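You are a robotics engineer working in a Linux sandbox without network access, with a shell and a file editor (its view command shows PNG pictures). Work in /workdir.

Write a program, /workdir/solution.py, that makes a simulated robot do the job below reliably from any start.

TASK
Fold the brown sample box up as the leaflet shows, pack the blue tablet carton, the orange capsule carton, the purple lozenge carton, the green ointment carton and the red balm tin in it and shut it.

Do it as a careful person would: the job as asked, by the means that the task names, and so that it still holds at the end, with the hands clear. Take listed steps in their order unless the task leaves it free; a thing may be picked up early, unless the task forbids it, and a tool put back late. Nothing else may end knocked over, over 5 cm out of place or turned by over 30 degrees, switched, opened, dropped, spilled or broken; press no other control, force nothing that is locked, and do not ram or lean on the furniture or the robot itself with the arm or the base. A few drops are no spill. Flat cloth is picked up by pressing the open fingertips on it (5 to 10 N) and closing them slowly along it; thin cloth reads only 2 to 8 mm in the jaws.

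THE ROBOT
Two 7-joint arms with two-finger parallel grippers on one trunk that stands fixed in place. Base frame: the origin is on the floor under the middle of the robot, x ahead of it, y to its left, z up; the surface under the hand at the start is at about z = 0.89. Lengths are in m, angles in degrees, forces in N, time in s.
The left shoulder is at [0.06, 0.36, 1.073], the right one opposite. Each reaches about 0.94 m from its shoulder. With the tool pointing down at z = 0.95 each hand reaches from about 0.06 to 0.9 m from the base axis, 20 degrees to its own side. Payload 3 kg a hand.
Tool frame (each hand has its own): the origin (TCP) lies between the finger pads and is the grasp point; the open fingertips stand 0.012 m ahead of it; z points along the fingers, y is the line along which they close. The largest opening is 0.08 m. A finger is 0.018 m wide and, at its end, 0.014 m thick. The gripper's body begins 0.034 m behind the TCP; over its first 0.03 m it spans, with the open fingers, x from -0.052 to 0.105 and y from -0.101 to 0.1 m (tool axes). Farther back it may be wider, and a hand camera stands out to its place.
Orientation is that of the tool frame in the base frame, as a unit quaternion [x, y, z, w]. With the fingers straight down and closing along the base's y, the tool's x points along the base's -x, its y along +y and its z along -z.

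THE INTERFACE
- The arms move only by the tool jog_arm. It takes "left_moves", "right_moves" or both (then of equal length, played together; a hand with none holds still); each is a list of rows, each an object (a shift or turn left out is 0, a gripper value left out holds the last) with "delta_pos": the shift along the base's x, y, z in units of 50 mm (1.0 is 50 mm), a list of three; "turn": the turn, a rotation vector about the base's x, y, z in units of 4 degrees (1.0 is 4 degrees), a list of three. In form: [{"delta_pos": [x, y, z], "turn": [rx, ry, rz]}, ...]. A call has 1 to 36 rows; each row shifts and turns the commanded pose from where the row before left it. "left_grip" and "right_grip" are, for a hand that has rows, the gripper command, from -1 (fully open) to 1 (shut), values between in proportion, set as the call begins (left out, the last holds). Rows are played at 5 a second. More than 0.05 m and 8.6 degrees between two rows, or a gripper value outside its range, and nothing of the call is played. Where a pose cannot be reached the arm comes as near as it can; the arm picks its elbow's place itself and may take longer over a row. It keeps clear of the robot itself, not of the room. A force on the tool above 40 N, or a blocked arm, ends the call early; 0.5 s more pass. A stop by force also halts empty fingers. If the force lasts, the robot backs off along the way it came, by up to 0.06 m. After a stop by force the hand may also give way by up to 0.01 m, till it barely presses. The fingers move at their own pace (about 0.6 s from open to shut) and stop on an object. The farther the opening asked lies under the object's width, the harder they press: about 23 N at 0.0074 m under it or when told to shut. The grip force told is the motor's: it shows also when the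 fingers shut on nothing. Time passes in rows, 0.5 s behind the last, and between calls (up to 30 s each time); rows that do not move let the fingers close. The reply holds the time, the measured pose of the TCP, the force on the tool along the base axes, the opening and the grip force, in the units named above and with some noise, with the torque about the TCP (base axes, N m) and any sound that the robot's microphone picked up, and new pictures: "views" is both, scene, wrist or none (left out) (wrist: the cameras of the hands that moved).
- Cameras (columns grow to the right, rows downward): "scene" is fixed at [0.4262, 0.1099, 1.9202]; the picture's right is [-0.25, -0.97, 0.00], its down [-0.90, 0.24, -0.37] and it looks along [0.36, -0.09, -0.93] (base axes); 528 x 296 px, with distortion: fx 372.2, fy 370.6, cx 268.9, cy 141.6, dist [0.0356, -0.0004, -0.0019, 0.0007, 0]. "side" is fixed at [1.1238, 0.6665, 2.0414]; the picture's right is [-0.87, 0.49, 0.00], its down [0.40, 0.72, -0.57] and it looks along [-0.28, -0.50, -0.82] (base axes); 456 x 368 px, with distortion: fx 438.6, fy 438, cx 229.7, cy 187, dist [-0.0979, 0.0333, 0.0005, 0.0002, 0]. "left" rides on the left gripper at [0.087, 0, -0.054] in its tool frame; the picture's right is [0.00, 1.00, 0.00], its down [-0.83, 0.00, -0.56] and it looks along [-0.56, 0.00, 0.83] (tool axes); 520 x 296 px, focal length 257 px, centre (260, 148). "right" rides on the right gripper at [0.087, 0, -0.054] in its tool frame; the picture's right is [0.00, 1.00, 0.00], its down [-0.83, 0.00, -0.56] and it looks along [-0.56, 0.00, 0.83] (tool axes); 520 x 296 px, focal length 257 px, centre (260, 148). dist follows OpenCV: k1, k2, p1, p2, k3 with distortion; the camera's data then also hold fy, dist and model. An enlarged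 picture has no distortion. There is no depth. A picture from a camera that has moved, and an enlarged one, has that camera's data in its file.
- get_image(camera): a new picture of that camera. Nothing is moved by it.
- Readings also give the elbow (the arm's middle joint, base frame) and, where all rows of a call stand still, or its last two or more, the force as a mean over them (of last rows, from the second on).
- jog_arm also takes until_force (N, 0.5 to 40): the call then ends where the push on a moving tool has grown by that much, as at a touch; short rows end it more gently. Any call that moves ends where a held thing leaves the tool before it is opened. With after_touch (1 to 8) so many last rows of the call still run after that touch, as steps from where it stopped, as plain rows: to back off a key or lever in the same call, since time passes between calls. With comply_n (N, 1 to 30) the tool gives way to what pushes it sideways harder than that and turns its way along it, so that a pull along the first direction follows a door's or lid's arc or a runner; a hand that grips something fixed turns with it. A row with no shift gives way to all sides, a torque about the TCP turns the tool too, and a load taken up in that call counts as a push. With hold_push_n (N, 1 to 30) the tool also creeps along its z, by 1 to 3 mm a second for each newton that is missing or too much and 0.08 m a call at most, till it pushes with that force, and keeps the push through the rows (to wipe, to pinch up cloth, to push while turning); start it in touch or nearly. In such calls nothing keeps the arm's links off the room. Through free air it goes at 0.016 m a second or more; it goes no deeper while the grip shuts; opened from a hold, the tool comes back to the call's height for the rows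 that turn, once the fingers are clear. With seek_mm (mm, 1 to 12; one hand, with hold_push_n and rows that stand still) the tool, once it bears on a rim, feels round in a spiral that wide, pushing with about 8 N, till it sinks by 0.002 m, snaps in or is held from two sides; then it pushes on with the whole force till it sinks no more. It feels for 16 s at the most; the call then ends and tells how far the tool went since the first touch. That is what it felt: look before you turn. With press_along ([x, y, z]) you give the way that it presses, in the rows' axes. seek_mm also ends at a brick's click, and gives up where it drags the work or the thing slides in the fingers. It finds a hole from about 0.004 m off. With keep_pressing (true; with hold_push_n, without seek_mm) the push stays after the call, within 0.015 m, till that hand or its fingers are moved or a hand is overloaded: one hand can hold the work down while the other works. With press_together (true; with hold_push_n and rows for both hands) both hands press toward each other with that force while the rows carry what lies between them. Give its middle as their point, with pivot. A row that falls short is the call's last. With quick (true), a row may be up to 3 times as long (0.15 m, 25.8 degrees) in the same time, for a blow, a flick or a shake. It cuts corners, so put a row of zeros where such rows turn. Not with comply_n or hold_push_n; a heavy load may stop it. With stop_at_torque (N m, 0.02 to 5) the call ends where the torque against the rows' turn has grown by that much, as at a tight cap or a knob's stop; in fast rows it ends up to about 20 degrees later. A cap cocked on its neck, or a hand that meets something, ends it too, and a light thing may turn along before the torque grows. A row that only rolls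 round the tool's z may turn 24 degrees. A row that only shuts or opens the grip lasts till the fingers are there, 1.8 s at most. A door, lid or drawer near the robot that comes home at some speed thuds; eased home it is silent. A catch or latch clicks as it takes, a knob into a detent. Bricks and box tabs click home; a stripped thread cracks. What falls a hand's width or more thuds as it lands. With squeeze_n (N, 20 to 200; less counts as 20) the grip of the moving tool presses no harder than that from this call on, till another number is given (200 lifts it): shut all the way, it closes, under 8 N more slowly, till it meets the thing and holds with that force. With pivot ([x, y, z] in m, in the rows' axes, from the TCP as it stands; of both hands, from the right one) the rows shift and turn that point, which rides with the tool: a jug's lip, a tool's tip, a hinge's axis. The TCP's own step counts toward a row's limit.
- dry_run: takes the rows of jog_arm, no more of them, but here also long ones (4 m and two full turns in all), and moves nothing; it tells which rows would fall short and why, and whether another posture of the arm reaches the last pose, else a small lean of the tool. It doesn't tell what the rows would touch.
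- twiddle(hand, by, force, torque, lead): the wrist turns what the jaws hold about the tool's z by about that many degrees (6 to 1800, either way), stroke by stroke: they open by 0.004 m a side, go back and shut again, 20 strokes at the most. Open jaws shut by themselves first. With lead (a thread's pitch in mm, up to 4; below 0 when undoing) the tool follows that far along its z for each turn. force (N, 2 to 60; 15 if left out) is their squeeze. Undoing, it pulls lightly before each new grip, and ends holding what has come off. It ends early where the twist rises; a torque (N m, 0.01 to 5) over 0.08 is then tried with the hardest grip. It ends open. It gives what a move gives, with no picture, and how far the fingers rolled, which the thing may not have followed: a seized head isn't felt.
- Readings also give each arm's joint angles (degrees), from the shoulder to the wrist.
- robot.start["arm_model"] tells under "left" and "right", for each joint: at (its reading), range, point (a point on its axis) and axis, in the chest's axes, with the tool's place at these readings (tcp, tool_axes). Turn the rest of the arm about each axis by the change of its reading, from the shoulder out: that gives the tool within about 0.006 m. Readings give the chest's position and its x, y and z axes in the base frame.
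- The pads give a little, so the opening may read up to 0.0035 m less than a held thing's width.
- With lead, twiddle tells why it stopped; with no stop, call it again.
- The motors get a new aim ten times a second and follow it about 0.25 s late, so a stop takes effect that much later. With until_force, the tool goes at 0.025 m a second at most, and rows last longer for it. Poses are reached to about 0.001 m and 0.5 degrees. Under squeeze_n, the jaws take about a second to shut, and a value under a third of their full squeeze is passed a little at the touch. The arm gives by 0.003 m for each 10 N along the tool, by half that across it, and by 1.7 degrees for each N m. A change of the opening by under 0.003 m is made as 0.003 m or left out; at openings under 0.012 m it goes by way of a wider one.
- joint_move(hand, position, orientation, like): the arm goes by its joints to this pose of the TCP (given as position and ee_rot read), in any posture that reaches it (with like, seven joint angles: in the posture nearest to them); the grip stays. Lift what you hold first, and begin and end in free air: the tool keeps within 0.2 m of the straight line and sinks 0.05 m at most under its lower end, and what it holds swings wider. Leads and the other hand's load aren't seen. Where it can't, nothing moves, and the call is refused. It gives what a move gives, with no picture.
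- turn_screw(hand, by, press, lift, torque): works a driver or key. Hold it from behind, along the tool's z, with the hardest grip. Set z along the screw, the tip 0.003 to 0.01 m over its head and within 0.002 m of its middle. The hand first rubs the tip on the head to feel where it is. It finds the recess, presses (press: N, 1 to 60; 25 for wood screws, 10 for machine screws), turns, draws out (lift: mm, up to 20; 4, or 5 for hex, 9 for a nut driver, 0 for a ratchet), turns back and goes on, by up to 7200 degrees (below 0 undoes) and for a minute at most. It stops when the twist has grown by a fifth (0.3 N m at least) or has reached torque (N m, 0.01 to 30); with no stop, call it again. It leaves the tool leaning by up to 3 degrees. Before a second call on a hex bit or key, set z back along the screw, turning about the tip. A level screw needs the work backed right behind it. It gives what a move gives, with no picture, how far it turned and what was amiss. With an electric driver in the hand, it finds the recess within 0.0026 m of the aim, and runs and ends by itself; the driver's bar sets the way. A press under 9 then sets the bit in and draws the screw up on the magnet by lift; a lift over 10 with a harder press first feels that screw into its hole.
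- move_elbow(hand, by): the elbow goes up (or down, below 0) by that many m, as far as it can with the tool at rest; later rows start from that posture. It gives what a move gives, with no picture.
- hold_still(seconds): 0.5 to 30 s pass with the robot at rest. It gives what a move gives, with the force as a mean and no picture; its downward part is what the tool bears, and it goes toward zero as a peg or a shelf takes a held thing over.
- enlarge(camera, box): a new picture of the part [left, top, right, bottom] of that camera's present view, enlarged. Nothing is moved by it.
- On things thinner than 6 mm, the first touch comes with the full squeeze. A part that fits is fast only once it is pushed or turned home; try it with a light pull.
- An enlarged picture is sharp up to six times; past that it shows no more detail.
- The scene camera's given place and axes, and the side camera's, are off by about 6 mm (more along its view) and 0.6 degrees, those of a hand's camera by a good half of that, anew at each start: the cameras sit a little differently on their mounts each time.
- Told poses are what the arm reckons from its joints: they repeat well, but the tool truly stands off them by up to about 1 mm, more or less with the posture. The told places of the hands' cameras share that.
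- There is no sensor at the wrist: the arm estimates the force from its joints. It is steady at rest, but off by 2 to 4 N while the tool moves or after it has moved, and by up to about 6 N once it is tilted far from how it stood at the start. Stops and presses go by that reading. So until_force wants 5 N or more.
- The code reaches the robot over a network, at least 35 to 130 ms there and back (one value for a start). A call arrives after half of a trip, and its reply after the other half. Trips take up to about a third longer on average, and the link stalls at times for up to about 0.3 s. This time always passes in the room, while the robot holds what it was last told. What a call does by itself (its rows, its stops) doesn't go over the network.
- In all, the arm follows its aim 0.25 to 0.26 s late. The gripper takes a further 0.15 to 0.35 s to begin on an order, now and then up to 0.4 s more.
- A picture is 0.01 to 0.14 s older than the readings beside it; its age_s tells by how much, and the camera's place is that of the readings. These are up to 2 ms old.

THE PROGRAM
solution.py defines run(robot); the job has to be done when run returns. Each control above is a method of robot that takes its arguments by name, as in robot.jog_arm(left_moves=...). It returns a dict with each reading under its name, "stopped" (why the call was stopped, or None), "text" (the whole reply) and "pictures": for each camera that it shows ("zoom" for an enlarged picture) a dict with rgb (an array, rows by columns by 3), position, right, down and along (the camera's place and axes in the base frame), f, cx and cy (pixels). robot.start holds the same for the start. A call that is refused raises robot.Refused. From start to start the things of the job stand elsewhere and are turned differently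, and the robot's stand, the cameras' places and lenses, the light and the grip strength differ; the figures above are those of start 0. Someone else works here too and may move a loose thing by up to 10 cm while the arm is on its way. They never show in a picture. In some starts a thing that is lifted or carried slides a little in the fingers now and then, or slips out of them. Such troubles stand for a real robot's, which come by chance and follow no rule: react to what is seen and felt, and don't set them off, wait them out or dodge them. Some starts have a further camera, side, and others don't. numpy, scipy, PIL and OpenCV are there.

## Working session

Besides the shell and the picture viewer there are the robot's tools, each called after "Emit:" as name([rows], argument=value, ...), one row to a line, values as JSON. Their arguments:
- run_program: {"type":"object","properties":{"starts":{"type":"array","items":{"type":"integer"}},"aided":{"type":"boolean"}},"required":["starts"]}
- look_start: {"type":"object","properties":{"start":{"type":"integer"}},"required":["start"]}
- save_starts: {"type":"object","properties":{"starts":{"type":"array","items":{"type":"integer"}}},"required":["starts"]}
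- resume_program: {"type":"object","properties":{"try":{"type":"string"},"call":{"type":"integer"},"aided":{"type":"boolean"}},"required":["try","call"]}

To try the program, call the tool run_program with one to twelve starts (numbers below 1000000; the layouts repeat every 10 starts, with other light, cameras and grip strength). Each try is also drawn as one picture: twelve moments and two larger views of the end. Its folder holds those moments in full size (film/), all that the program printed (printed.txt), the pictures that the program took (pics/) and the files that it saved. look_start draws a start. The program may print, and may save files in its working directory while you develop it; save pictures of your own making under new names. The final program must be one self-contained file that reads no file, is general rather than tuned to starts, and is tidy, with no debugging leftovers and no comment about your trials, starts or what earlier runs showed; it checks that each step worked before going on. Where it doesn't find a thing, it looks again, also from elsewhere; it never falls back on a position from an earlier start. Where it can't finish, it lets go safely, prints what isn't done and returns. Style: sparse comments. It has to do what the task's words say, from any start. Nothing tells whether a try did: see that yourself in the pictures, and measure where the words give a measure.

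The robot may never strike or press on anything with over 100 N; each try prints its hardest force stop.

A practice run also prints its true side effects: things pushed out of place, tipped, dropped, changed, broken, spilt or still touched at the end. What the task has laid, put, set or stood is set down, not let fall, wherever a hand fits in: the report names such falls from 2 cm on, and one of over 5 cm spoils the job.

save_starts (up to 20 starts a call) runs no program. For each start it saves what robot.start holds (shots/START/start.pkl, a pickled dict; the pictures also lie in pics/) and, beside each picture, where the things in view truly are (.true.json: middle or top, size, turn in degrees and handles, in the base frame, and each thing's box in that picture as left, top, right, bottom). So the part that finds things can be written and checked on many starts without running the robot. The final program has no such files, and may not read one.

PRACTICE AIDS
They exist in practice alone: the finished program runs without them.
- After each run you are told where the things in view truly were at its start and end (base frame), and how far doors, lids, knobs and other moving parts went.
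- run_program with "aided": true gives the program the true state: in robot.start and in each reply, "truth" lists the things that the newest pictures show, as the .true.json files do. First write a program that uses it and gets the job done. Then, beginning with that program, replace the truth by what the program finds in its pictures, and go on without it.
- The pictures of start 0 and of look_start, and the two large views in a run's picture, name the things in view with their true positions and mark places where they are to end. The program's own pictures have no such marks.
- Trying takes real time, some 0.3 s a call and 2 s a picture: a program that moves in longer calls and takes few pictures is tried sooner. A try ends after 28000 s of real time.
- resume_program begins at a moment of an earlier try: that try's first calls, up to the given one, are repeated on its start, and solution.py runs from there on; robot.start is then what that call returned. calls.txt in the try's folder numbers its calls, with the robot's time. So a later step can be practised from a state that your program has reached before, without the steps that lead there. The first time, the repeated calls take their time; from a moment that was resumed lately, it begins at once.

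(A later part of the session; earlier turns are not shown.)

```bash
cd /workdir && cat src/50_fold.py
```

```text
# ------------------------------------------------------------------ folding

WORK = Place(0.62, 0.04, 0)
LID_WORK = Place(0.625, -0.08, 0)


def lid_axes(angle):
    """The lid's hinge, its direction and its outward normal when it has been pushed up by that angle."""
    back = min(angle * 0.92, 90)
    hinge = HALF_V * V + 1.5 * W + WALL * (cos(back) * V + sin(back) * W)
    return hinge, cos(angle) * V + sin(angle) * W, sin(angle) * V - cos(angle) * W


class Folding(Looking):
    def pressing(self, hand, pose, depth):
        """The pose pushed into the table; the arm gives outward under load, which is offset here."""
        p, R = pose
        outward = unit([p[0] - 0.06, p[1] - 0.36 * SIDE[hand], 0])
        return p - (W * depth + outward * 0.15 * max(depth, 0)) / 1000, R

    def press(self, hand, pose_at, force):
        """Press with about that force. Gives the depth that it took."""
        rig = self.rig
        rig.move(hand, [pose_at(-6)], step=20)
        free = rig.force(hand)[2]
        rig.move(hand, [pose_at(9)], step=5)
        depth = np.clip(9 * force / max(rig.force(hand)[2] - free, 1), 9, 16)
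        rig.move(hand, [pose_at(depth)], step=5)
        return depth

    def hold(self, spot, hand, pose, gap):
        """Bring the hand to its pose and pin the card down with the other one's fingertips."""
        helper, (u, v, R) = other(hand), spot

        def pinning(depth):
            return self.pressing(helper, self.box.tip(np.array([u, v, 2 + 9 * abs(R[2, 0])]), R), depth)

        waiting = np.maximum(pose[0], [-1, -1, TABLE + 0.1]), pose[1]
        self.approach({hand: waiting, helper: pinning(-40)}, {hand: gap, helper: 70})
        self.press(helper, pinning, 25)
        self.rig.move(hand, [pose])

    def let_go(self, hand):
        self.rig.move(hand, [self.rig.shifted(hand, 12 * W)], step=8)
        self.rig.move(hand, [self.rig.shifted(hand, 25 * W - 60 * self.rig.goal[hand][1][:, 2])])

    def pinch(self, hand, thickness):
        if abs(self.rig.grip(hand, 0) - thickness) > 0.4 * thickness + 0.6:
            raise Trouble('the wall is not between the fingers')

    def release(self, hand):
        self.rig.grip(hand, 30)
        self.rig.move(hand, [self.rig.shifted(hand, 60 * W)], step=20)

    def slide(self, place):
        """Slide the box there by a wall that stands."""
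        if self.box.angles['front'] > 70:
            held, thickness = (np.array([0, -70.5, 25]), aim(-W, -U)), 9.3
        else:
            held, thickness = (np.array([-HALF_U, -10, 25]), aim(-W, -V)), 2.7
        self.approach({'right': self.box.tip(held[0] + 45 * W, held[1])}, {'right': 38}, self.clearance())
        self.rig.move('right', [self.box.tip(*held)], step=20)
        self.pinch('right', thickness)
        self.rig.move('right', [place.tip(*held)], step=11, swing=2)
        self.box = self.box.at(place)
        self.release('right')

    def bring(self, place):
        self.repeat(lambda: self.slide(place), lambda: self.box.near(place, 25, 8))

    def fold_panel(self, name, hand, at, camera, over, spot):
        """Lift a flat panel by its edge, fold it over to the angle `over` and let the crease set."""
        rig, box = self.rig, self.box
        _, out, distance, _ = box.PANELS[name]
        length = WALL if 'side' in name else 40
        hinge = out * distance + at * abs(np.cross(out, W))
        heel_at = length + 4 - 80

        def rolled(roll):
            return aim(sin(roll) * out - cos(roll) * W, camera)

        def across(roll):
            return cos(roll) * out + sin(roll) * W

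        def heel(roll, gap, depth):
            mid = hinge + out * heel_at + W * (3 + max(0, 12 * sin(roll))) + across(roll) * gap / 2
            return self.pressing(hand, box.tip(mid, rolled(roll + 0.5 * (depth > 5))), depth)

        def toe(s, w, roll=-3):
            return box.tip(hinge + out * s + W * w - across(roll) * 40, rolled(roll))

        def face(angle, r):
            return np.array([r * cos(angle) + 1.5 * sin(angle), 1.5 + r * sin(angle) - 1.5 * cos(angle)])

        def span(angle):
            roll = 0
            for _ in range(12):
                d = face(angle, length) - [heel_at, 3 + max(0, 12 * sin(roll))]
                roll = np.degrees(np.arctan2(d[1], d[0])) - 0.25
            return roll, np.linalg.norm(d)

        passes = (7, 4.2, 37), (15, 10, 82)
        if box.angles[name] > 18:
            self.hold(spot, hand, toe(length + 7, length + 12), 80)
            passes = passes[1:]
        else:
            # One finger presses inside the crease, the other grips the cut edge, and the hand rolls.
            self.hold(spot, hand, heel(-1.8, 80, -30), 80)
            press = self.press(hand, lambda depth: heel(-1.8, 80, depth), 21)
            rig.move(hand, [heel(-1.8, 74, press)], 62, squeeze_n=20)
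            gap = rig.grip(hand, 62, 20) + 1
            error = (box.local(rig.pose(hand)[0]) - hinge) @ out + gap / 2 - length
            if gap < 64.5 or abs(error) > 6:
                raise Trouble(f'the edge of the {name} is not where it was seen')
            felt = hinge + out * error
            hinge, heel_at = hinge + out * (heel_at + 37 + gap / 2 - length), length - gap
            roll, gap = span(25)
            rig.move(hand, [heel(*span(a), press) for a in range(5, 26, 5)], gap - 7)
            rig.move(hand, [heel(roll, gap, 4), heel(roll, gap, -4)], step=6)
            rig.move(hand, [heel(roll, 76, -4)] * 2, 80)
            hinge = felt
            rig.sync(hand)
        # The edge now stands clear of the table, and the pad carries it on round.
        for start, below, stop in passes:
            rig.move(hand, [toe(length + 7, 14), toe(length + 6, face(start, length)[1] - below)], step=12)
            rig.move(hand, [toe(*face(a, length) - [3, below]) for a in np.arange(start, stop + 1, 5)], step=5)
        rig.move(hand, [toe(*face(a, length - 12)) for a in np.linspace(90, over, 10)], step=5)
        rig.wait(10)
        rig.move(hand, [toe(*face(a, length - 12)) for a in np.linspace(over, 80, 6)]
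                 + [toe(length / 2, length - 10), toe(length / 2, length + 25)], step=15)
        box.angles[name] = 0.61 * over - 6
        self.let_go(other(hand))

    def crease(self, name, least, *how):
        self.repeat(lambda: self.fold_panel(name, *how), lambda: self.box.angles[name] > least, name)

    def fold_sides(self):
        self.crease('near side', 70, 'right', 12, -V, 148, (25, 108, leaning('left', 25, -1)))
        self.bring(WORK)
        self.crease('far side', 70, 'left', -12, V, 148, (-25, -108, leaning('right', 25, -1)))

    def turn_ears(self, hand, ears):
        rig, box, end = self.rig, self.box, SIDE[hand]

        def swung(ear, angle, w=22):
            side = -1 if 'near' in ear else 1
            along = cos(angle) * end * V - sin(angle) * side * U
            return box.tip(np.array([side * HALF_U, end * 70.5, w]) + 41 * along, aim(-W, along))

        ears = [ear for ear in ears if box.angles[ear] < 75]
        self.hold((0, -end * 163 + 11, leaning(other(hand), 45)), hand, swung(ears[0], 0, 80), 44)
        for ear in ears:
            start = np.clip(box.angles[ear], 0, 50)
            rig.travel({hand: swung(ear, start)}, {hand: 44 if start < 5 else 60}, clear=80)
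            self.pinch(hand, 2.7)
            box.angles[ear] = max(start, 25)
            rig.move(hand, [swung(ear, a) for a in np.linspace(start, 144, 20)[1:]])
            rig.wait(10)
            if rig.opening(hand) < 1.2:
                raise Trouble(f'the {ear} slipped out')
            rig.move(hand, [swung(ear, a) for a in np.linspace(144, 85, 9)[1:]])
            rig.grip(hand, 20)
            box.angles[ear] = 85
            rig.move(hand, [rig.shifted(hand, 55 * W)], step=20)
        self.let_go(other(hand))

    def fold_ears(self):
        for hand, end in (('left', 'back'), ('right', 'front')):
            ears = f'near {end} ear', f'far {end} ear'
            self.bring(WORK)
            self.repeat(lambda: self.turn_ears(hand, ears), lambda: min(self.box.angles[ear] for ear in ears) > 75, *ears)

    def roll_front_wall(self):
        """Tip the box to get a finger under the front wall, roll that over the ears and pinch it home."""
        rig, box = self.rig, self.box
        held = aim(-sin(20) * V - cos(20) * W, V)

        def holding(pitch, depth=0):
            R = turn(U, -pitch)
            p = R @ np.array([-HALF_U, 20 - HALF_V, 27]) + HALF_V * V
            return self.pressing('left', box.tip(p, R @ held), depth)

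        def low(v):
            return box.tip(np.array([-77, v, 9]), leaning('right', 50))

        def outside(u, wall, top, inner, r):
            p, angle = np.array([u, -HALF_V, 1.5]), 0
            for bend, length in ((wall, WALL), (top, 7), (inner, r)):
                angle += bend
                p = p + length * (sin(angle) * W - cos(angle) * V)
            return p, -sin(angle) * V - cos(angle) * W

        def pushing(angle, off=0):
            past = max(angle - 90, 0)
            p, back = outside(-77, angle - past, 0.75 * past, 0.25 * past, 33)
            R = leaning('right', 50)
            return box.tip(p + back * (1.5 + off + 9 * abs(back @ R[:, 0])), R)

        def astride(inner_pad):
            return box.tip(np.asarray(inner_pad) - 23 * V, aim(-W, -U))

        def nudging(wall, top, inner, off=0):
            p, back = outside(48, wall, top, inner, 38)
            return astride(p + back * (1.5 + off) - 14 * V)

        def propping(wall, tilt, gap, off=0):
            """The outer fingertip behind the wall, the inner one raised over its rolled edge."""
            p, back = outside(48, wall, 0, 0, -16)
            R = aim(sin(tilt) * V - cos(tilt) * W, -U)
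            return box.tip(p + 3 * back - off * V + gap / 2 * (cos(tilt) * V + sin(tilt) * W), R)

        self.approach({'left': holding(0, -42), 'right': low(-200)}, {'left': 36, 'right': 0}, clear=80)
        rig.move('left', [holding(0)], step=20)
        self.pinch('left', 2.7)
        if box.angles['front'] < 25:
            rig.move('left', [holding(a) for a in (3, 6, 9)])
            rig.move('right', [low(-164)], step=10)
            rig.go({'left': [holding(a) for a in (6, 3, 0)], 'right': [pushing(a) for a in (13, 17, 22)]})
        rig.move('left', [holding(0, 8)], step=4)
        if box.angles['inner'] < 25:
            rig.move('right', [pushing(a) for a in range(25, 201, 5)])
            box.angles.update(front=50, top=54, inner=5)
            rig.wait(6)
            rig.move('right', [pushing(a) for a in np.linspace(200, 80, 9)[1:]] + [pushing(80, 35)])
            rig.travel({'right': nudging(45, 45, 8, 12)}, {'right': 46}, clear=120)
            rig.move('right', [nudging(a, 50, 8) for a in range(45, 91, 5)], step=6)
            rig.move('right', [nudging(90, 65, 10), astride([48, -41, 52])], step=4)
        else:
            rig.travel({'right': propping(45, 35, 64, 16)}, {'right': 64}, clear=120)
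            rig.move('right', [propping(a, 35, 64) for a in range(45, 91, 5)], step=6)
            rig.move('right', [propping(90, 35, 41)] * 2 + [propping(90, a, 41) for a in range(30, -1, -5)], 41)
        box.angles.update(front=51, top=56, inner=52)
        self.lock_tabs()
        box.angles.update(front=90, top=90, inner=90)
        rig.move('left', [holding(0)], step=4)
        rig.go({h: [rig.goal[h]] for h in HANDS}, dict.fromkeys(HANDS, 30), squeeze_n=200)
        rig.go({h: [rig.shifted(h, 70 * W)] for h in HANDS}, step=20)

    def lock_tabs(self):
        """Swing the inner wall down between the fingers, then push it into the slots with a light grip."""
        rig = self.rig

        def astride(gap, w):
            return self.box.tip(np.array([48, gap / 2 - 77 + 1.5 * (gap < 12), w]), aim(-W, -U))

        rig.move('right', [astride(41, 32)], 41, step=4, squeeze_n=200)
        rig.clicks = 0
        for gap, w in ((40, 24), (36, 16), (33, 10.5), (29, 7), (23, 7)):
            rig.move('right', [astride(gap, w)] * 2, gap)
        for push in (14, 16, 18):
            rig.move('right', [astride(16, 7)] * 2, 16, squeeze_n=200)
            rig.move('right', [astride(10, 7)] * 2, 0)
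            rig.grip('right', 0, 20)
            rig.move('right', [astride(10, 7 - push)] * 2, step=2)
            rig.move('right', [astride(10, 6)], step=5)
            if rig.clicks >= 2:
                return
        raise Trouble('the tabs did not click into their slots')

    def seat_front_wall(self):
        def above(depth):
            return self.pressing('right', self.box.tip(np.array([0, -64, 50]), aim(-W, -V)), depth)

        self.approach({'right': above(-20)}, {'right': 70}, clear=80)
        self.rig.move('right', [above(-4), above(15)], step=4)
        self.rig.wait(1)
        self.rig.move('right', [above(-5), above(-40)], step=10)
        self.slide(LID_WORK)

    def fold_front_wall(self):
        self.bring(WORK)
        self.repeat(self.roll_front_wall, lambda: self.box.angles['front'] > 70, 'front')
        self.repeat(self.seat_front_wall, lambda: self.box.near(LID_WORK, 25, 8))

    def wall_grip(self, pitch=0, depth=0):
        """The right hand astride the front wall, with the box tipped toward it."""
        R = turn(U, pitch)
        return self.pressing('right', self.box.tip(R @ np.array([-45, 5, 25]) - 75.5 * V, R @ aim(-W, -U)), depth)

    def hold_wall(self, pose, gap):
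        """Bring the left hand to its pose and take the front wall with the right one."""
        self.approach({'right': self.wall_grip(0, -45), 'left': pose}, {'right': 36, 'left': gap}, self.clearance())
        self.rig.move('right', [self.wall_grip()], step=20)
        self.pinch('right', 9.3)

    def push_lid_up(self, seconds, place):
        """Tip the box to get a finger under the lid, and push the back wall up against the sides."""
        rig, box, R = self.rig, self.box, leaning('left', 50)
        length = 138 if box.angles['flap'] > 25 else 177

        def low(out):
            return box.tip(np.array([-45, 121 + length + out, 10]), R)

        def behind(angle):
            hinge, along, out = lid_axes(angle)
            inset = np.interp(angle, (13, 45), (6, 23))
            if angle < 40:
                return box.tip(hinge - 45 * U + length * along + 1.5 * out - 9 * R[:, 0] + inset * R[:, 2], R)
            return box.tip(hinge - 45 * U + (length - inset) * along + out * (1.5 + 9 * abs(out @ R[:, 0])), R)

        self.hold_wall(low(46), 0)
        rig.move('right', [self.wall_grip(a) for a in (2, 4, 6)])
        rig.move('left', [low(-5)], step=10)
        rig.go({'right': [self.wall_grip(a) for a in (4, 2, 0)], 'left': [behind(a) for a in (9, 11, 13)]})
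        rig.move('right', [self.wall_grip(0, 6)], step=3)
        rig.move('left', [behind(a) for a in range(16, 101, 3)])
        rig.wait(seconds)
        rig.move('left', [behind(a) for a in range(96, 39, -4)])
        box.angles.update(back=40, lid=9)
        rig.move('left', [rig.shifted('left', 70 * V)])
        rig.travel({'left': (np.array([0.55, 0.4, 1.12]), leaning('left', 30))}, clear=130)
        rig.move('right', [self.wall_grip()], step=3)
        self.box = box.at(place)
        rig.move('right', [self.wall_grip()], step=10, swing=2)
        self.release('right')

    def press_lid_back(self):
        rig, box = self.rig, self.box

        def against(angle, off=0):
            hinge, along, out = lid_axes(angle)
            return box.tip(hinge + (45 + angle) * along - (1.5 + off + 9 * sin(angle)) * out, leaning('left', 0))

        self.hold_wall(against(box.lid(), 25), 70)
        rig.move('right', [self.wall_grip(0, 6)], step=3)
        rig.move('left', [against(a) for a in np.linspace(box.lid(), 0, 12)] + [against(0, -4)], step=10)
        rig.wait(12)
        box.angles.update(back=3, lid=1)
        rig.move('left', [against(0, 70)], step=10)
        rig.move('right', [self.wall_grip()], step=3)
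        self.release('right')

    def fold_back_wall(self):
        self.repeat(lambda: self.push_lid_up(1, LID_WORK), lambda: self.box.lid() > 20, 'back', 'lid')

    def fold_lid(self):
        """The flap and the wings need the table behind them, so the lid is laid back for them."""
        self.repeat(self.press_lid_back, lambda: self.box.lid() < 14, 'back', 'lid')
        self.bring(LID_WORK)
        self.crease('flap', 40, 'left', 45, U, 100, (-60, 195, aim(U - W, U)))
        for name, u in (('near wing', 25), ('far wing', -25)):
            self.bring(LID_WORK)
            self.crease(name, 84, 'left', 223, V, 157, (u, 140, leaning('right', 25, -1)))
        self.bring(LID_WORK)
        self.repeat(lambda: self.push_lid_up(7, WORK), lambda: self.box.lid() > 42, 'back', 'lid')

    def tuck_lid_in(self):
        """The left hand cups the lid and backs the box while the right one tucks the flap in."""
        rig, box, R = self.rig, self.box, leaning('right', 62)

        def ahead(v, w):
            """The right fingertips in front of the box, with their upper edge at v, w."""
            return box.tip(np.array([0, v, w]) - 9 * R[:, 0], R)

        def pinning(depth):
            return self.pressing('right', ahead(-70.5 + 18 * cos(62), 50 + 18 * sin(62)), depth)

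        def cupping(angle, back=0):
            tilt = np.interp(angle, (60, 155, 165, 180), (52, 27, 27, 17))
            forward = sin(tilt) * W - cos(tilt) * V
            hinge, along, out = lid_axes(angle)
            p = hinge + np.interp(angle, (70, 145), (115, 70)) * along
            p = p + out * (1.5 + 7 * abs(out @ forward)) - 43 * forward
            heel = (p - 36 * forward) @ V - HALF_V - 1.5
            p = p - along * np.interp(angle, (145, 155), (0, heel)) / min(along @ V, -0.5)
            return box.tip(p + back * V, aim(-sin(tilt) * V - cos(tilt) * W, -U))

        def tucking(lid, flap, give):
            hinge, along, _ = lid_axes(lid)
            _, down, out = lid_axes(lid + flap)
            p = hinge + (138 - give) * along + 1.5 * out
            p = p + 40 * down + 11 * R[:, 0] if lid + flap < 242 else p + 29 * down
            return ahead(*p[1:])

        self.approach({'right': ahead(-110, 90), 'left': cupping(52, back=45)}, {'right': 50, 'left': 72}, clear=130)
        rig.move('right', [pinning(-20)], step=20)
        self.press('right', pinning, 15)
        rig.move('left', [cupping(a) for a in range(51, 151, 3)], step=12)
        box.angles.update(back=60, lid=35)
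        rig.wait(5)
        rig.move('right', [pinning(-6)], step=4)
        rig.move('right', [ahead(-110, 78), tucking(156, 53, -20)], step=12)
        rig.move('left', [cupping(a) for a in range(152, 159, 2)])
        for flap, give in ((53, 0), (55, 4), (65, 5), (75, 5), (85, 5), (95, 5), (105, 5), (110, 5)):
            rig.move('right', [tucking(156.5, flap, give)], step=3)
        rig.go({'left': [cupping(a) for a in (160, 162, 164)],
                'right': [tucking(157.5, 110, 5), tucking(158.5, 109, 5), tucking(159.5, 108, 5)]})
        for a in (167, 170, 173):
            rig.move('left', [cupping(a)], step=2)
        for _ in range(3):
            rig.move('right', [rig.shifted('right', -5 * V)], step=2)
        rig.move('right', [ahead(-130, 80)], step=8)
        rig.move('left', [cupping(a) for a in (177, 180)], step=3)
        rig.wait(10)
        box.angles.update(back=88, lid=92, flap=88)
        rig.grip('left', 80)
        self.let_go('left')

    def shut_lid(self):
        self.bring(WORK)
        self.repeat(self.tuck_lid_in, lambda: self.box.lid() > 174, 'back', 'lid', 'flap')
```

```bash
cd /workdir && cat src/60_pack.py src/70_run.py src/aid.py; cat dev/r5.py dev/m2.py dev/mock.py
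```

```text
# ------------------------------------------------------------------ packing

STAGES = {'purple': (0.8, 0.54), 'green': (0.69, 0.44)}
STAGE = 0.78, -0.115
LEANS = 0, 15, -15, 20, -20, 25, 30, 35, 40, 45, 50, 55
CARRY = 59


class Packing(Folding):
    def __init__(self, robot):
        super().__init__(robot)
        self.samples = samples()

    def grip_for(self, item):
        """The plainest grip that the arm reaches and the hand has room for."""
        ways = [(0, 0), (90, 0), (45, 0), (135, 0)] if item.round else [(0, 0), (0, 0.33), (0, -0.33), (90, 0)]
        grips = [Grip(item, lean, turned, part, play) for lean in LEANS for turned, part in ways for play in (16, 9)
                 if not (turned and (item.pitch or item.lying[0] > 74))]
        grips = [grip for grip in grips if self.rig.stretch(item.hand, grip.pose(grip.place, item.level, grip.lean)) < 0.712]
        if not grips:
            raise Trouble(f'the {item.name} is out of reach')
        things = np.vstack([self.box.edges()] + [each.points() for each in self.samples if each.place and each is not item])
        return min(grips, key=lambda grip: grip.hits(item.level, things) + (abs(grip.lean) - abs(grips[0].lean)) / 10)

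    def hover(self, item):
        """Bring the open hand over the sample, following it until it is seen right below."""
        there = False
        for _ in range(5):
            grip, before = self.grip_for(item), item.place
            p, R = grip.pose(grip.place, item.level, grip.lean)
            self.rig.travel({item.hand: (p + R @ [grip.offset / 1000, 0, -0.07], R)}, {item.hand: grip.gap}, self.clearance(110))
            if not self.sight(item, [self.view(item.hand)], lambda place: place.near(before, 130, 360)):
                if there:
                    return
                self.find(item)
                there = item.place.near(before, 15, 10)
            elif item.place.near(before, 15, 10):
                return
        raise Trouble(f'the {item.name} is not where it seems to be')

    def locate(self, item):
        if item.upset:
            self.inspect(item)
        if not item.upset:
            item.upset = True
            self.hover(item)

    def take(self, item, grip):
        rig, hand = self.rig, item.hand
        item.seen, item.upset = False, True
        p, R = grip.pose(grip.place, item.level, grip.lean)
        rig.travel({hand: (p - 0.07 * R[:, 2], R)}, {hand: grip.gap}, clear=0)
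        rig.move(hand, [(p - 0.025 * R[:, 2], R)], step=20)
        rig.move(hand, [(p, R)], step=5, until_force=8)
        if rig.pose(hand)[0][2] > p[2] + 0.005 or not -4 < rig.grip(hand, 0, 25) - grip.width < 2.5:
            raise Trouble(f'the {item.name} is not between the fingers')
        rig.move(hand, [rig.shifted(hand, 25 * W - 15 * sin(grip.lean) * grip.place.axes[:, 0])], step=10, holding=True)

    def way(self, item, start, end):
        """The places to pass: square over a wall, and for the left hand round the far side of the lid."""
        def rank(place):
            return -999 if self.box.holds(place) else SIDE[item.hand] * self.box.local(place.origin)[1]

        u, v, _ = item.spots[0]
        stops = [(175, 300), (175, 70), (148, v)] if item.hand == 'left' else [(u, -125)]
        stops = [Place(*self.box.point([*stop, 0])[:2], self.box.yaw + item.heading) for stop in stops]
        low, high = sorted((rank(start), rank(end)))
        return sorted((stop for stop in stops if low < rank(stop) < high and self.box.lid()),
                      key=rank, reverse=bool(rank(start) > rank(end))) + [end]

    def carry(self, item, grip, start, end, lean=0):
        rig, level = self.rig, CARRY if self.box.lid() else 25
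        for place in self.way(item, start, end):
            try:
                rig.move(item.hand, rig.route(item.hand, grip.pose(place, level, lean), level + grip.bite + 12), step=25, holding=True)
            finally:
                p, R = rig.pose(item.hand)
                item.place = Place(*(p + grip.offset * R[:, 0] / 1000)[:2], place.yaw)
            if rig.opening(item.hand) < grip.width - 6:
                raise Slipped(f'the {item.name} slipped out')

    def set_down(self, item, grip, place, level, lean=0):
        rig, hand = self.rig, item.hand
        rig.move(hand, [grip.pose(place, level + 12, lean)], step=10, holding=True)
        rig.move(hand, [grip.pose(place, level - 2 + min(4 - grip.bite, -4), lean)], step=2, until_force=5, holding=True)
        rig.grip(hand, grip.width + 5)
        item.place, item.level = place, level
        rig.move(hand, [rig.shifted(hand, 45 * W)], step=10)

    def stage(self, item):
        return Place(*STAGES.get(item.colour, STAGE), item.heading)

    def bring_near(self, item, grip):
        """What lies tilted, hemmed in or far away is first laid where an upright hand can take it."""
        upset, stage = item.upset, self.stage(item)
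        lean = np.clip(grip.lean - (item.pitch + 110) % 180 + 110, -20, max(grip.lean, 40))
        if grip.lean < 0:
            stage = Place(*stage.origin[:2], grip.place.yaw)
        self.take(item, grip)
        self.carry(item, grip, grip.place, stage, lean)
        self.set_down(item, grip, stage, 0, lean)
        item.lay(item.handy(*stage.origin[:2], stage.yaw + item.place.yaw - stage.yaw), 0)
        item.upset = upset

    def fetch(self, item):
        self.locate(item)
        self.bring_near(item, self.grip_for(item))

    def lay_out(self):
        """Find the samples, and fetch those that the raised lid would put out of reach."""
        self.calibrate()
        views = []
        for item in sorted(self.samples, key=lambda item: item.hand, reverse=True):
            if not self.sight(item, views, lambda place: place.origin[1] * SIDE[item.hand] > 0):
                views = self.find(item)
        for item in self.samples:
            if item.hand == 'left':
                self.repeat(lambda: self.fetch(item), lambda: not item.upset and item.place.near(self.stage(item), 30, 360),
                            look=False, tries=6)
        self.look()

    def put_in(self, item, grip):
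        rig, hand, box = self.rig, item.hand, self.box
        upset, stage = item.upset, self.stage(item)
        lowered, laid = (Place(*box.point(spot)[:2], box.yaw + item.heading) for spot in item.spots[:2])
        self.take(item, grip)
        self.carry(item, grip, grip.place, lowered)
        try:
            self.confirm(hand)
            touched = rig.move(hand, [grip.pose(place, 8) for place in (lowered, laid)], step=5, until_force=7, holding=True)
            if touched and rig.pose(hand)[0][2] > grip.pose(laid, 14)[0][2]:
                raise Trouble(f'something is in the way of the {item.name}')
        except Slipped:
            raise
        except Trouble:
            self.carry(item, grip, lowered, stage)
            self.set_down(item, grip, stage, 0)
            raise
        self.set_down(item, grip, laid, 3)
        item.upset = upset

    def push(self, item, start, end):
        rig, hand, box = self.rig, item.hand, self.box
        way, R = unit(end - start), aim(-W, turn(W, item.heading) @ U)
        reach = (item.lying[0] / 2 + 9) * abs(way @ R[:, 0]) + (item.lying[1] / 2 + 12) * abs(way @ R[:, 1])
        behind = start - (reach + 6) * way
        item.place, item.seen = Place(*box.point(end)[:2], item.place.yaw), False
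        rig.travel({hand: box.tip(behind + 50 * W, R)}, {hand: 0}, clear=0)
        rig.move(hand, [box.tip(behind + 22 * W, R)], step=10)
        rig.move(hand, [box.tip(behind + 6 * W, R), box.tip(end - reach * way + 6 * W, R),
                        box.tip(end - (reach + 5) * way + 6 * W, R)], step=4, until_force=7)
        rig.move(hand, [rig.shifted(hand, 45 * W)], step=15)

    def lies(self, item, low, high):
        """Whether it lies flat and square in the box with its middle between those spots."""
        p = self.box.local(item.place.origin)[:2]
        square = item.round or abs((item.place.yaw - self.box.yaw - item.heading + 90) % 180 - 90) < 12
        return (square and not item.pitch and item.level < 9
                and all(p > np.minimum(low, high)[:2] - item.slack) and all(p < np.maximum(low, high)[:2] + item.slack))

    def in_place(self, item):
        return self.lies(item, item.spots[2], item.spots[2])

    def clear_of_lid(self, item):
        u, v, w = self.box.local(item.points()).T
        return max(abs(u)) < 89 and -61 < min(v) and max(v) < 73 and max(w) < 47

    def stow(self, item, good):
        _, laid, end = item.spots
        self.locate(item)
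        if good(item):
            return
        if not self.lies(item, laid, end):
            if not self.grip_for(item).plain:
                self.bring_near(item, self.grip_for(item))
                self.locate(item)
            if not self.grip_for(item).plain:
                return
            self.put_in(item, self.grip_for(item))
            self.locate(item)
        for axis in (V, U):
            start = self.box.local(item.place.origin) + 3 * W
            if self.lies(item, laid, end) and (end - start) @ axis * np.sign((end - laid) @ axis) > 2.5:
                self.push(item, start, start + axis * (end - start))
        self.rig.move(item.hand, [self.rig.shifted(item.hand, 50 * W)], step=20)

    def stowed(self, item, good):
        return (item.seen or not item.upset and self.sight(item, self.views[1:], self.box.holds)) and good(item)

    def pack(self):
        """Each in turn, and then all once more to see that the lid will clear them."""
        for good, item in itertools.product((self.in_place, self.clear_of_lid), self.samples):
            self.bring(WORK)
            item.seen = False
            try:
                self.repeat(lambda: self.stow(item, good), lambda: self.stowed(item, good), tries=7)
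            except Trouble:
                if not (item.seen and self.box.holds(item.place)):
                    raise Trouble(f'the {item.name} is not in the box')


def run(robot):
    job = Packing(robot)
    steps = [('finding the things', job.lay_out), ('the side walls', job.fold_sides), ('the ears', job.fold_ears),
             ('the front wall', job.fold_front_wall), ('the back wall', job.fold_back_wall),
             ("the lid's flap and wings", job.fold_lid), ('packing', job.pack), ('shutting the lid', job.shut_lid)]
    for i, (_, step) in enumerate(steps):
        try:
            step()
        except (Trouble, robot.Refused) as trouble:
            job.back_off()
            print(f'Stopped: {trouble}. Not done: ' + ', '.join(name for name, _ in steps[i:]) + '.')
            return
    print('The box is folded, packed and shut.')


# ---------------------------------------------------------------- dev only
import sys as _sys, pickle as _pickle
np.set_printoptions(suppress=True,precision=4,linewidth=200)
_SH={'left side':'near side','right side':'far side','left front ear':'near front ear','right front ear':'far front ear','left back ear':'near back ear','right back ear':'far back ear','front wall':'front','wall top':'top','inner wall':'inner','back wall':'back','lid':'lid','lid flap':'flap','left lid wing':'near wing','right lid wing':'far wing'}
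_ab=lambda k:''.join(w[0] for w in k.split()) if ' ' in k else k
PROBE=False; _J=[None]; _T={}; _F=open('log.txt','w',buffering=1); _print=print; _N=[0]; _ALL=[]
def L(*a): _print(*a,file=_F)
def print(*a): _print(*a); L('#####',*a)
def _who():
    f=_sys._getframe(2); out=[]
    while f and len(out)<2:
        n=f.f_code.co_name
        if n not in('g','survey','go','move','grip','travel','wait','view','<lambda>','<listcomp>','<dictcomp>','views_from','repeat','w'): out.append('%s:%d'%(n,f.f_lineno))
        f=f.f_back
    return '<'.join(out)
class Ears:
    def __init__(s,r):
        s._r=r; s.start=dict(r.start); s.Refused=r.Refused; s.start.setdefault('arm_model',{h:{'point':[[0.06,0.36*SIDE[h],0]]} for h in HANDS})
    def __getattr__(s,n):
        f=getattr(s._r,n)
        def g(**k):
            o=f(**k); _N[0]+=1; box=_J[0].box
            t='%d t=%.0f %s'%(_N[0],o.get('clock',0),_who())
            if n=='get_image':
                T={x['name'].replace('brown sample box ',''):x for x in o.get('truth') or []}; _T.update(T); _ALL.append((_N[0],k['camera'],T))
                t+=' PIC '+k['camera']+' '+' '.join('%s=%.0f'%(_ab(_SH[x]),T[x]['now']) for x in _SH if x in T and abs(T[x]['now'])>1)
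                if 'brown sample box' in T: b=T['brown sample box']; t+=' BOX %s %.0f'%(box.local(b['centre'])[:2].round(1),b['yaw']-box.yaw)+(' TILT %s'%b['tilt'] if b['tilt'] else '')
                for it in _J[0].samples:
                    if it.name in T: x=T[it.name]; t+=' %s%s%.0f'%(it.colour[:3],box.local(x['centre']).round().astype(int),x['yaw'])+('T%s'%x['tilt'] if x['tilt'] else '')
            else:
                for h in HANDS:
                    if n!='jog_arm' or h+'_moves' in k:
                        R=Rotation.from_quat(o[h+'_ee_rot']).as_matrix()
                        t+=' | %s %s F%s o%.1f g%.0f'%(h[0].upper(),box.local(o[h+'_position']+0.012*R[:,2]).round(1),(np.array(o[h+'_contact_force'])@box.axes).round().astype(int),o[h+'_opening']*1000,o[h+'_grip_force'])
            if n=='jog_arm' and PROBE:
                a,b=(np.array(o[h+'_position']) for h in HANDS)
                if max(a[2],b[2])<1.03 and np.linalg.norm(a-b)<0.22:
                    for d in (-box.axes[:,1],unit((b-a)*[1,1,0])):
                        x=s._r.dry_run(left_moves=[{'delta_pos':(d*0.08).tolist()}]*7)['text']; _N[0]+=1
                        m=re.search(r'row (\d+): the arm would meet',x); t+=' M%s'%(int(m.group(1))*4-4 if m else '+')
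            L(t)
            for l in o.get('text','').split('\n'):
                if n!='get_image' and l.strip() and not l.startswith(('left_','right_','clock','chest','truth','stops so far')) and 'joints allow' not in l and 'as was asked' not in l: L('   !',l[:250])
            return o
        return g
_init=Looking.__init__
def _i(s,r): _J[0]=s; _init(s,Ears(r))
Looking.__init__=_i
def _wrap(cls,name,after):
    f=getattr(cls,name)
    def w(s,*a,**k):
        r=f(s,*a,**k); after(s,r,*a); return r
    setattr(cls,name,w)
def _looked(s,r,*a):
    b=_T.get('brown sample box')
    L('LOOK',s.box.origin[:2],'%.1f'%s.box.yaw,'true at',b and (s.box.local(b['centre'])[:2].round(1),round(b['yaw']-s.box.yaw,1)),' '.join('%s=%.0f'%(_ab(k),v) for k,v in s.box.angles.items() if abs(v)>1))
    _pickle.dump((_N[0],[*s.box.origin[:2],s.box.yaw],s.box.angles,{h:(c.white,c.error) for h,c in s.cameras.items()},[(it.place and [*it.place.origin[:2],it.place.yaw],it.level) for it in s.samples]),open('state_%04d.pkl'%_N[0],'wb'))
    _pickle.dump(_ALL,open('truth.pkl','wb'))
_wrap(Looking,'look',_looked)
_wrap(Looking,'calibrate',lambda s,r:(L('CAL',[(c.white.round(3),c.error.round(2)) for c in s.cameras.values()]),_looked(s,r)))
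_wrap(Looking,'settle',lambda s,r,*a:L('   settle %.2f'%r[0]))
_wrap(Box,'overhang',lambda s,r,v:L('   overhang n=%d beyond=%.2f on=%.2f'%(len(r),np.mean(r>7) if len(r) else 0,np.mean(abs(r)<7) if len(r) else 0)))
def _seen(s,r,it,*a):
    t=_T.get(it.name)
    L('   SIGHT',it.colour,r,r and (it.place.origin[:2].round(3),round(it.place.yaw),it.level),r and t and ('true at',it.place.local(t['centre'])[:2].round(1),round((t['yaw']-it.place.yaw+90)%180-90)),_SC[:]); _SC.clear()
_wrap(Looking,'sight',_seen)
_SC=[]; _sg=Sample.sightings
def _s(s,v):
    for r in _sg(s,v): _SC.append(round(float(r[0]),2)); yield r
Sample.sightings=_s
def restore(job,state):
    n,b,angles,cams,items=state; _N[0]=n
    job.box=Box(*b,angles)
    for h,(w,e) in cams.items(): job.cameras[h].white,job.cameras[h].error=np.array(w),np.array(e)
    for it,(p,l) in zip(job.samples,items): it.place,it.level=p and Place(*p),l
TRIES=3; PROBE=True
_lock=Folding.lock_tabs
def _l(s):
    if s.rig.robot.start['left_position'][0]*1e4%10<2.5 and not hasattr(s,'_ab'):
        s._ab=1; rig=s.rig
        def astride(gap, w): return s.box.tip(np.array([48, gap / 2 - 77, w]), aim(-W, -U))
        rig.move('right', [astride(41, 32)], 41, step=4, squeeze_n=200)
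        for gap, w in ((40, 24), (36, 16), (33, 10.5), (29, 7), (23, 7), (16,7)): rig.move('right', [astride(gap, w)] * 2, gap)
        rig.wait(3)
        raise Trouble('FORCED abort of the lock')
    _lock(s)
Folding.lock_tabs=_l
import sys,os; os.chdir('/tmp'); sys.path.insert(0,'/workdir/dev')
from mock import Mock
import numpy as np
src=''.join(open('/workdir/src/'+f).read() for f in sorted(os.listdir('/workdir/src')) if f[0].isdigit())
G={}; exec(compile(src,'sol','exec'),G); globals().update({k:v for k,v in G.items() if not k.startswith('__')})
class M(Mock):
    def get_image(s,camera): return {'pictures':s.start['pictures']}
    def joint_move(s,**k): return dict(s.st)
r=M()
L=G['Looking']
def look(s,*h):
    s.views=s.views_from({h: (np.minimum(s.box.point([0, 62 + 260 * SIDE[h], 230]), [0.74, 1, 2]), leaning(h, 58)) for h in HANDS})
    print('look',r.st['clock'].__round__(),{k:round(v) for k,v in s.box.angles.items() if v})
L.look=look;  L.calibrate=lambda s:look(s); L.confirm=lambda s,*h:None
P={'blue':(0.7,-.3,-90),'orange':(.75,-.3,-80),'red':(.87,-.32,-180),'purple':(.95,.2,10),'green':(.95,.3,0)}
def sight(s,it,views,where=None):
    it.place=it.place or Place(*P[it.colour]); it.seen=True; return True
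L.sight=sight
F=G['Folding']; F.pinch=lambda s,h,t:s.rig.grip(h,t)
og=G['Rig'].grip
def grip(s,h,gap,force=200):
    f=sys._getframe(1)
    if f.f_code.co_name=='take': gap=f.f_locals['width']
    if f.f_code.co_name=='fold_panel': gap=76
    if f.f_code.co_name=='lock_tabs': s.clicks=2
    return og(s,h,gap,force)
G['Rig'].grip=grip
G['run'](r); print(r.st['clock'])
"""kinematic mock: prints waypoints in the box frame"""
import sys,pickle,numpy as np
from scipy.spatial.transform import Rotation as Rot
class Refused(Exception): pass
class Mock:
    Refused=Refused
    def __init__(s):
        s.start=pickle.load(open('/workdir/shots/0/start.pkl','rb')); s.st={k:v for k,v in s.start.items() if k not in('pictures','arm_model')}
        s.st.update(text='',stopped=None); s.trace=[]
    def jog_arm(s,**k):
        n=0
        for h in('left','right'):
            rows=k.get(h+'_moves') or []; n=max(n,len(rows)); assert len(rows)<=36
            if h+'_grip' in k: s.st[h+'_opening']=(1-k[h+'_grip'])*0.04
            for r in rows:
                d=np.array(r['delta_pos'])*.05; t=np.array(r['turn'])*4
                assert np.linalg.norm(d)<=.05 and np.linalg.norm(t)<=8.6
                s.st[h+'_position']=(np.array(s.st[h+'_position'])+d).tolist()
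                s.st[h+'_ee_rot']=(Rot.from_rotvec(t,degrees=True)*Rot.from_quat(s.st[h+'_ee_rot'])).as_quat().tolist()
                s.trace.append((h,np.array(s.st[h+'_position']),Rot.from_quat(s.st[h+'_ee_rot']).as_matrix(),s.st[h+'_opening']))
        s.st['clock']+=n*.2+.6
        return dict(s.st)
    def hold_still(s,seconds): s.st['clock']+=seconds; return dict(s.st)
    def move_elbow(s,**k): return dict(s.st)
    def get_image(s,camera): return dict(s.st)
```

```bash
cd /workdir && cat dev/src_052/60_pack.py && cat dev/sub.py && cat dev/t7.py dev/pv.py && cat dev/lg.sh
```

```text
# ------------------------------------------------------------------ packing

STAGES = {'purple': (0.74, 0.52), 'green': (0.74, 0.43)}
STAGE = 0.78, -0.115
CARRY = 59


class Packing(Folding):
    def __init__(self, robot):
        super().__init__(robot)
        self.samples = samples()

    def grasp_pose(self, item, place, level, lean=0):
        z = sin(lean) * U - cos(lean) * W
        return place.tip(np.array([-item.grasp, 0, level + item.bite + 8 * abs(sin(lean))]), aim(z, U))

    def least_lean(self, item):
        item.bite = 6 + item.level
        for lean in (0, 15, -15, 20, -20, 25, 30, 35, 40, 45, 50, 55):
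            if self.rig.stretch(item.hand, self.grasp_pose(item, item.place, item.level, lean)) < 0.712:
                return lean
            if item.round:
                item.place = Place(*item.place.origin[:2], -180)
        raise Trouble(f'the {item.name} is out of reach')

    def hover(self, item):
        """Bring the open hand over the sample, following it until it is seen right below."""
        there = False
        for _ in range(5):
            lean, before = self.least_lean(item), item.place
            p, R = self.grasp_pose(item, before, item.level, lean)
            pose = p + R @ [item.grasp / 1000, 0, -0.07], R
            self.rig.travel({item.hand: pose}, {item.hand: item.size[1] + 16}, self.clearance(110))
            if not self.sight(item, [self.view(item.hand)], lambda place: place.near(before, 130, 360)):
                if there:
                    return
                self.find(item)
                there = item.place.near(before, 15, 10)
            elif item.place.near(before, 15, 10):
                return
        raise Trouble(f'the {item.name} is not where it seems to be')

    def take(self, item):
        """Grip and lift the sample. Gives the lean of the hand."""
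        rig, hand, width = self.rig, item.hand, item.size[1]
        lean, item.seen = self.least_lean(item), False
        p, R = self.grasp_pose(item, item.place, item.level, lean)
        gap = width + (10 if self.box.holds(item.place) else 16)
        rig.move(hand, [(p - back * R[:, 2], R) for back in (0.07, 0.025)], gap, step=20)
        rig.move(hand, [(p, R)], step=5, until_force=8)
        if rig.pose(hand)[0][2] > p[2] + 0.005 or not -4 < rig.grip(hand, 0, 25) - width < 1.5:
            raise Trouble(f'the {item.name} is not between the fingers')
        rig.move(hand, [rig.shifted(hand, 25 * W - 15 * sin(lean) * item.place.axes[:, 0])], step=10, holding=True)
        return lean

    def carry(self, item, place, level=CARRY, lean=0, clear=CARRY):
        rig = self.rig
        path = rig.route(item.hand, self.grasp_pose(item, place, level, lean), clear + item.bite + 12)
        try:
            rig.move(item.hand, path, step=25, holding=True)
        finally:
            p, R = rig.pose(item.hand)
            item.place = Place(*(p + item.grasp * R[:, 0] / 1000)[:2], place.yaw)
            item.level = 3 if self.box.holds(item.place) else 2
        if rig.opening(item.hand) < item.size[1] - 6:
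            raise Slipped(f'the {item.name} slipped out')

    def set_down(self, item, place, level, lean=0):
        rig, hand = self.rig, item.hand
        rig.move(hand, [self.grasp_pose(item, place, level - 6, lean)], step=2, until_force=5, holding=True)
        rig.grip(hand, item.size[1] + 5)
        item.place, item.level = place, level
        rig.move(hand, [rig.shifted(hand, 28 * W)], step=10)

    def stage(self, item):
        return Place(*STAGES.get(item.colour, STAGE), 0 if item.hand == 'left' else item.place.yaw)

    def bring_near(self, item):
        """What only a leaning hand can reach is first moved to where an upright one can take it."""
        lean, stage = self.take(item), self.stage(item)
        self.carry(item, stage, 5, lean, 25)
        self.set_down(item, stage, 0, lean)

    def lay_out(self):
        """Find the samples, and fetch those that the raised lid would put out of reach."""
        self.calibrate()
        views = []
        for item in sorted(self.samples, key=lambda item: item.hand, reverse=True):
            if not self.sight(item, views, lambda place: place.origin[1] * SIDE[item.hand] > 0):
                views = self.find(item)
        for item in self.samples:
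            if item.hand == 'left' and self.least_lean(item):
                self.repeat(lambda: (self.hover(item), self.bring_near(item)),
                            lambda: item.place.near(self.stage(item), 30, 360), look=False)
        self.look()

    def put_in(self, item):
        rig, hand, box = self.rig, item.hand, self.box
        self.take(item)
        home, level = item.place, item.level
        lowered, laid = (Place(*box.point(spot)[:2], box.yaw + 90 * SIDE[hand]) for spot in item.spots[:2])
        # The left hand goes round the far side of the lid.
        way = [Place(*box.point([u + item.grasp, v, 0])[:2], box.yaw) for u, v in ((170, 300), (170, 70), (153, -5))
               if hand == 'left' and not box.holds(home) and v < box.local(home.origin)[1] + 60]
        for place in way + [lowered]:
            self.carry(item, place)
        try:
            self.confirm(hand)
            touched = rig.move(hand, [self.grasp_pose(item, place, 7) for place in (lowered, laid)],
                               step=5, until_force=7, holding=True)
            if touched and rig.pose(hand)[0][2] > self.grasp_pose(item, laid, 14)[0][2]:
                raise Trouble(f'something is in the way of the {item.name}')
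        except Slipped:
            raise
        except Trouble:
            for place in way[::-1] + [home]:
                self.carry(item, place)
            rig.move(hand, [self.grasp_pose(item, home, level + 12)], step=10, holding=True)
            self.set_down(item, home, level)
            raise
        self.set_down(item, laid, 3)

    def push(self, item, start, end):
        rig, hand, box = self.rig, item.hand, self.box
        way = unit(end - start)
        reach = (item.size[1] / 2 + 12) * abs(way[0]) + (item.size[0] / 2 + 9) * abs(way[1])
        R = aim(-W, SIDE[hand] * V)
        behind = start - (reach + 6) * way
        item.place, item.seen = Place(*box.point(end)[:2], item.place.yaw), False
        rig.travel({hand: box.tip(behind + 35 * W, R)}, {hand: 0}, clear=0)
        rig.move(hand, [box.tip(behind + 6 * W, R), box.tip(end - reach * way + 6 * W, R),
                        box.tip(end - (reach + 5) * way + 6 * W, R)], step=4, until_force=7)
        rig.move(hand, [rig.shifted(hand, 28 * W)], step=10)

    def lies(self, item, low, high):
        """Whether it lies square in the box with its middle between those spots."""
        p = self.box.local(item.place.origin)[:2]
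        square = item.round or abs((item.place.yaw - self.box.yaw) % 180 - 90) < 12
        return square and all(p > np.minimum(low, high)[:2] - item.slack) and all(p < np.maximum(low, high)[:2] + item.slack)

    def stow(self, item):
        _, laid, end = item.spots
        self.hover(item)
        if not self.lies(item, laid, end):
            if self.least_lean(item):
                self.bring_near(item)
                self.hover(item)
            self.put_in(item)
            self.hover(item)
        for axis in (V, U):
            start = self.box.local(item.place.origin) + 3 * W
            if self.box.holds(item.place) and (end - start) @ axis * np.sign((end - laid) @ axis) > 2.5:
                self.push(item, start, start + axis * (end - start))
        self.rig.move(item.hand, [self.rig.shifted(item.hand, 70 * W)], step=20)

    def stowed(self, item):
        return (item.seen or self.sight(item, self.views[1:], self.box.holds)) and self.lies(item, item.spots[2], item.spots[2])

    def pack(self):
        """Each in turn, and then all once more to see that they still lie there."""
        for item in self.samples * 2:
            self.bring(WORK)
            item.seen = False
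            try:
                self.repeat(lambda: self.stow(item), lambda: self.stowed(item))
            except Trouble:
                if not (item.seen and self.box.holds(item.place)):
                    raise Trouble(f'the {item.name} is not in the box')
def sub(p,pairs):
    s=open(p).read()
    for a,b in pairs:
        assert s.count(a)==1,(p,a,s.count(a))
        s=s.replace(a,b)
    open(p,'w').write(s)
exec(open('/workdir/dev/pv.py').read())
sys.path.insert(0,'dev'); from pn import pics
def cases(run):
    P=pics(run); A={n:T for n,c,T in pickle.load(open(f'runs/{run}/truth.pkl','rb'))}
    st=pickle.load(open(sorted(glob.glob(f'runs/{run}/state_*'))[-1],'rb'))
    cams={}
    for h,(w,e) in st[3].items(): cams[h]=Camera(); cams[h].white,cams[h].error=w,e
    who={int(l.split()[0]):l.split()[2] for l in open(f'runs/{run}/log.txt') if ' PIC ' in l}
    for n,f in P.items():
        if n in A: yield n,who[n],f,cams,A[n]
if __name__=='__main__':
  for run in sys.argv[2:]:
    for n,who,f,cams,T in cases(run):
        if who.startswith('confirm') or who.startswith('calib') or 'calib' in who: continue
        v=None
        for it in samples():
            t=T.get(it.name)
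            if not t or it.colour not in sys.argv[1] or t['tilt']: continue
            c=np.array(t['centre']); inbox=np.linalg.norm(c[:2]-T['brown sample box']['centre'][:2])<0.1 if 'brown sample box' in T else False
            if who.startswith('look') and not (inbox and 'right' in f): continue
            v=v or load(cams,f); px=v.project(c[None])[0]
            if not(60<px[0]<980 and 40<px[1]<440) or (who.startswith('hover') and abs(px[0]-520)>150): continue
            it.level=round((c[2]-TABLE)*1000-it.size[2]/2)
            R=sorted(it.sightings(v),key=lambda r:-r[0])
            print(run[-2:],n,who[:5],it.colour,'IN' if inbox else '',' '.join('%.2f%s'%(s,p.local(c)[:2].round(1)) for s,p in R[:4]))
import sys,glob,json,pickle,time,os
os.chdir('/workdir')
exec(''.join(open(f).read() for f in sorted(glob.glob('src/[1-4]*.py'))))
np.set_printoptions(suppress=True,precision=2,linewidth=200)
def pic(path):
    c=json.load(open(path[:-4]+'.json')); c['rgb']=cv2.imread(path)[:,:,::-1].copy(); return c
def load(cams,path,gap=80):
    p=pic(path); v=View(cams['left' if 'left' in os.path.basename(path) else 'right'],p,gap); v.rgb=p['rgb']; return v
def overlay(view,corners,faces,colour='brown'):
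    im=cv2.resize(view.rgb,None,fx=2,fy=2)[:,:,::-1].copy()
    for m,c in((view.mask(colour),(255,255,0)),(draw(faces,view.project(corners),view.valid.shape),(0,0,255))):
        cv2.drawContours(im,cv2.findContours(m,cv2.RETR_LIST,cv2.CHAIN_APPROX_NONE)[0],-1,c,1)
    return im
def sheet(ims,cols,scale=1,out='view/s.png'):
    ims=list(ims)+[ims[0]*0]*(-len(ims)%cols)
    cv2.imwrite(out,cv2.resize(np.vstack([np.hstack(ims[i:i+cols]) for i in range(0,len(ims),cols)]),None,fx=scale,fy=scale,interpolation=cv2.INTER_AREA))
TRUE=dict(zip(range(10),[(0.694,-0.0354,11.8),(0.668,0.0109,13.3),(0.689,-0.0203,11.5),(0.645,-0.0076,-18.6),(0.7141,-0.0261,10.5),(0.671,-0.0216,11.5),(0.6781,0.0043,17.8),(0.67,-0.0394,-13.3),(0.654,-0.016,1.4),(0.676,0.0048,7.1)]))
def err(b,t): return np.array([(b.origin[0]-t[0])*1000,(b.origin[1]-t[1])*1000,b.yaw-t[2]])
#!/bin/bash
# lg.sh RUN from to : compact log
awk -v a=$2 -v b=$3 '/^[0-9]+ t=/{n=$1} n>=a&&n<=b' /workdir/runs/$1/log.txt | sed -E 's/<[a-z_]+:[0-9]+//; s/np.float64//g; s/array//g; s/ t=0 / /; s/\[ +/[/g; s/  +/ /g' | { if [ "$4" = i ]; then cat; else sed -E 's/ (blu|ora|pur|gre|red)\[[^]]*\]-?[0-9]+(T[0-9.]+)?//g'; fi; } | cut -c1-${5:-210}
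```

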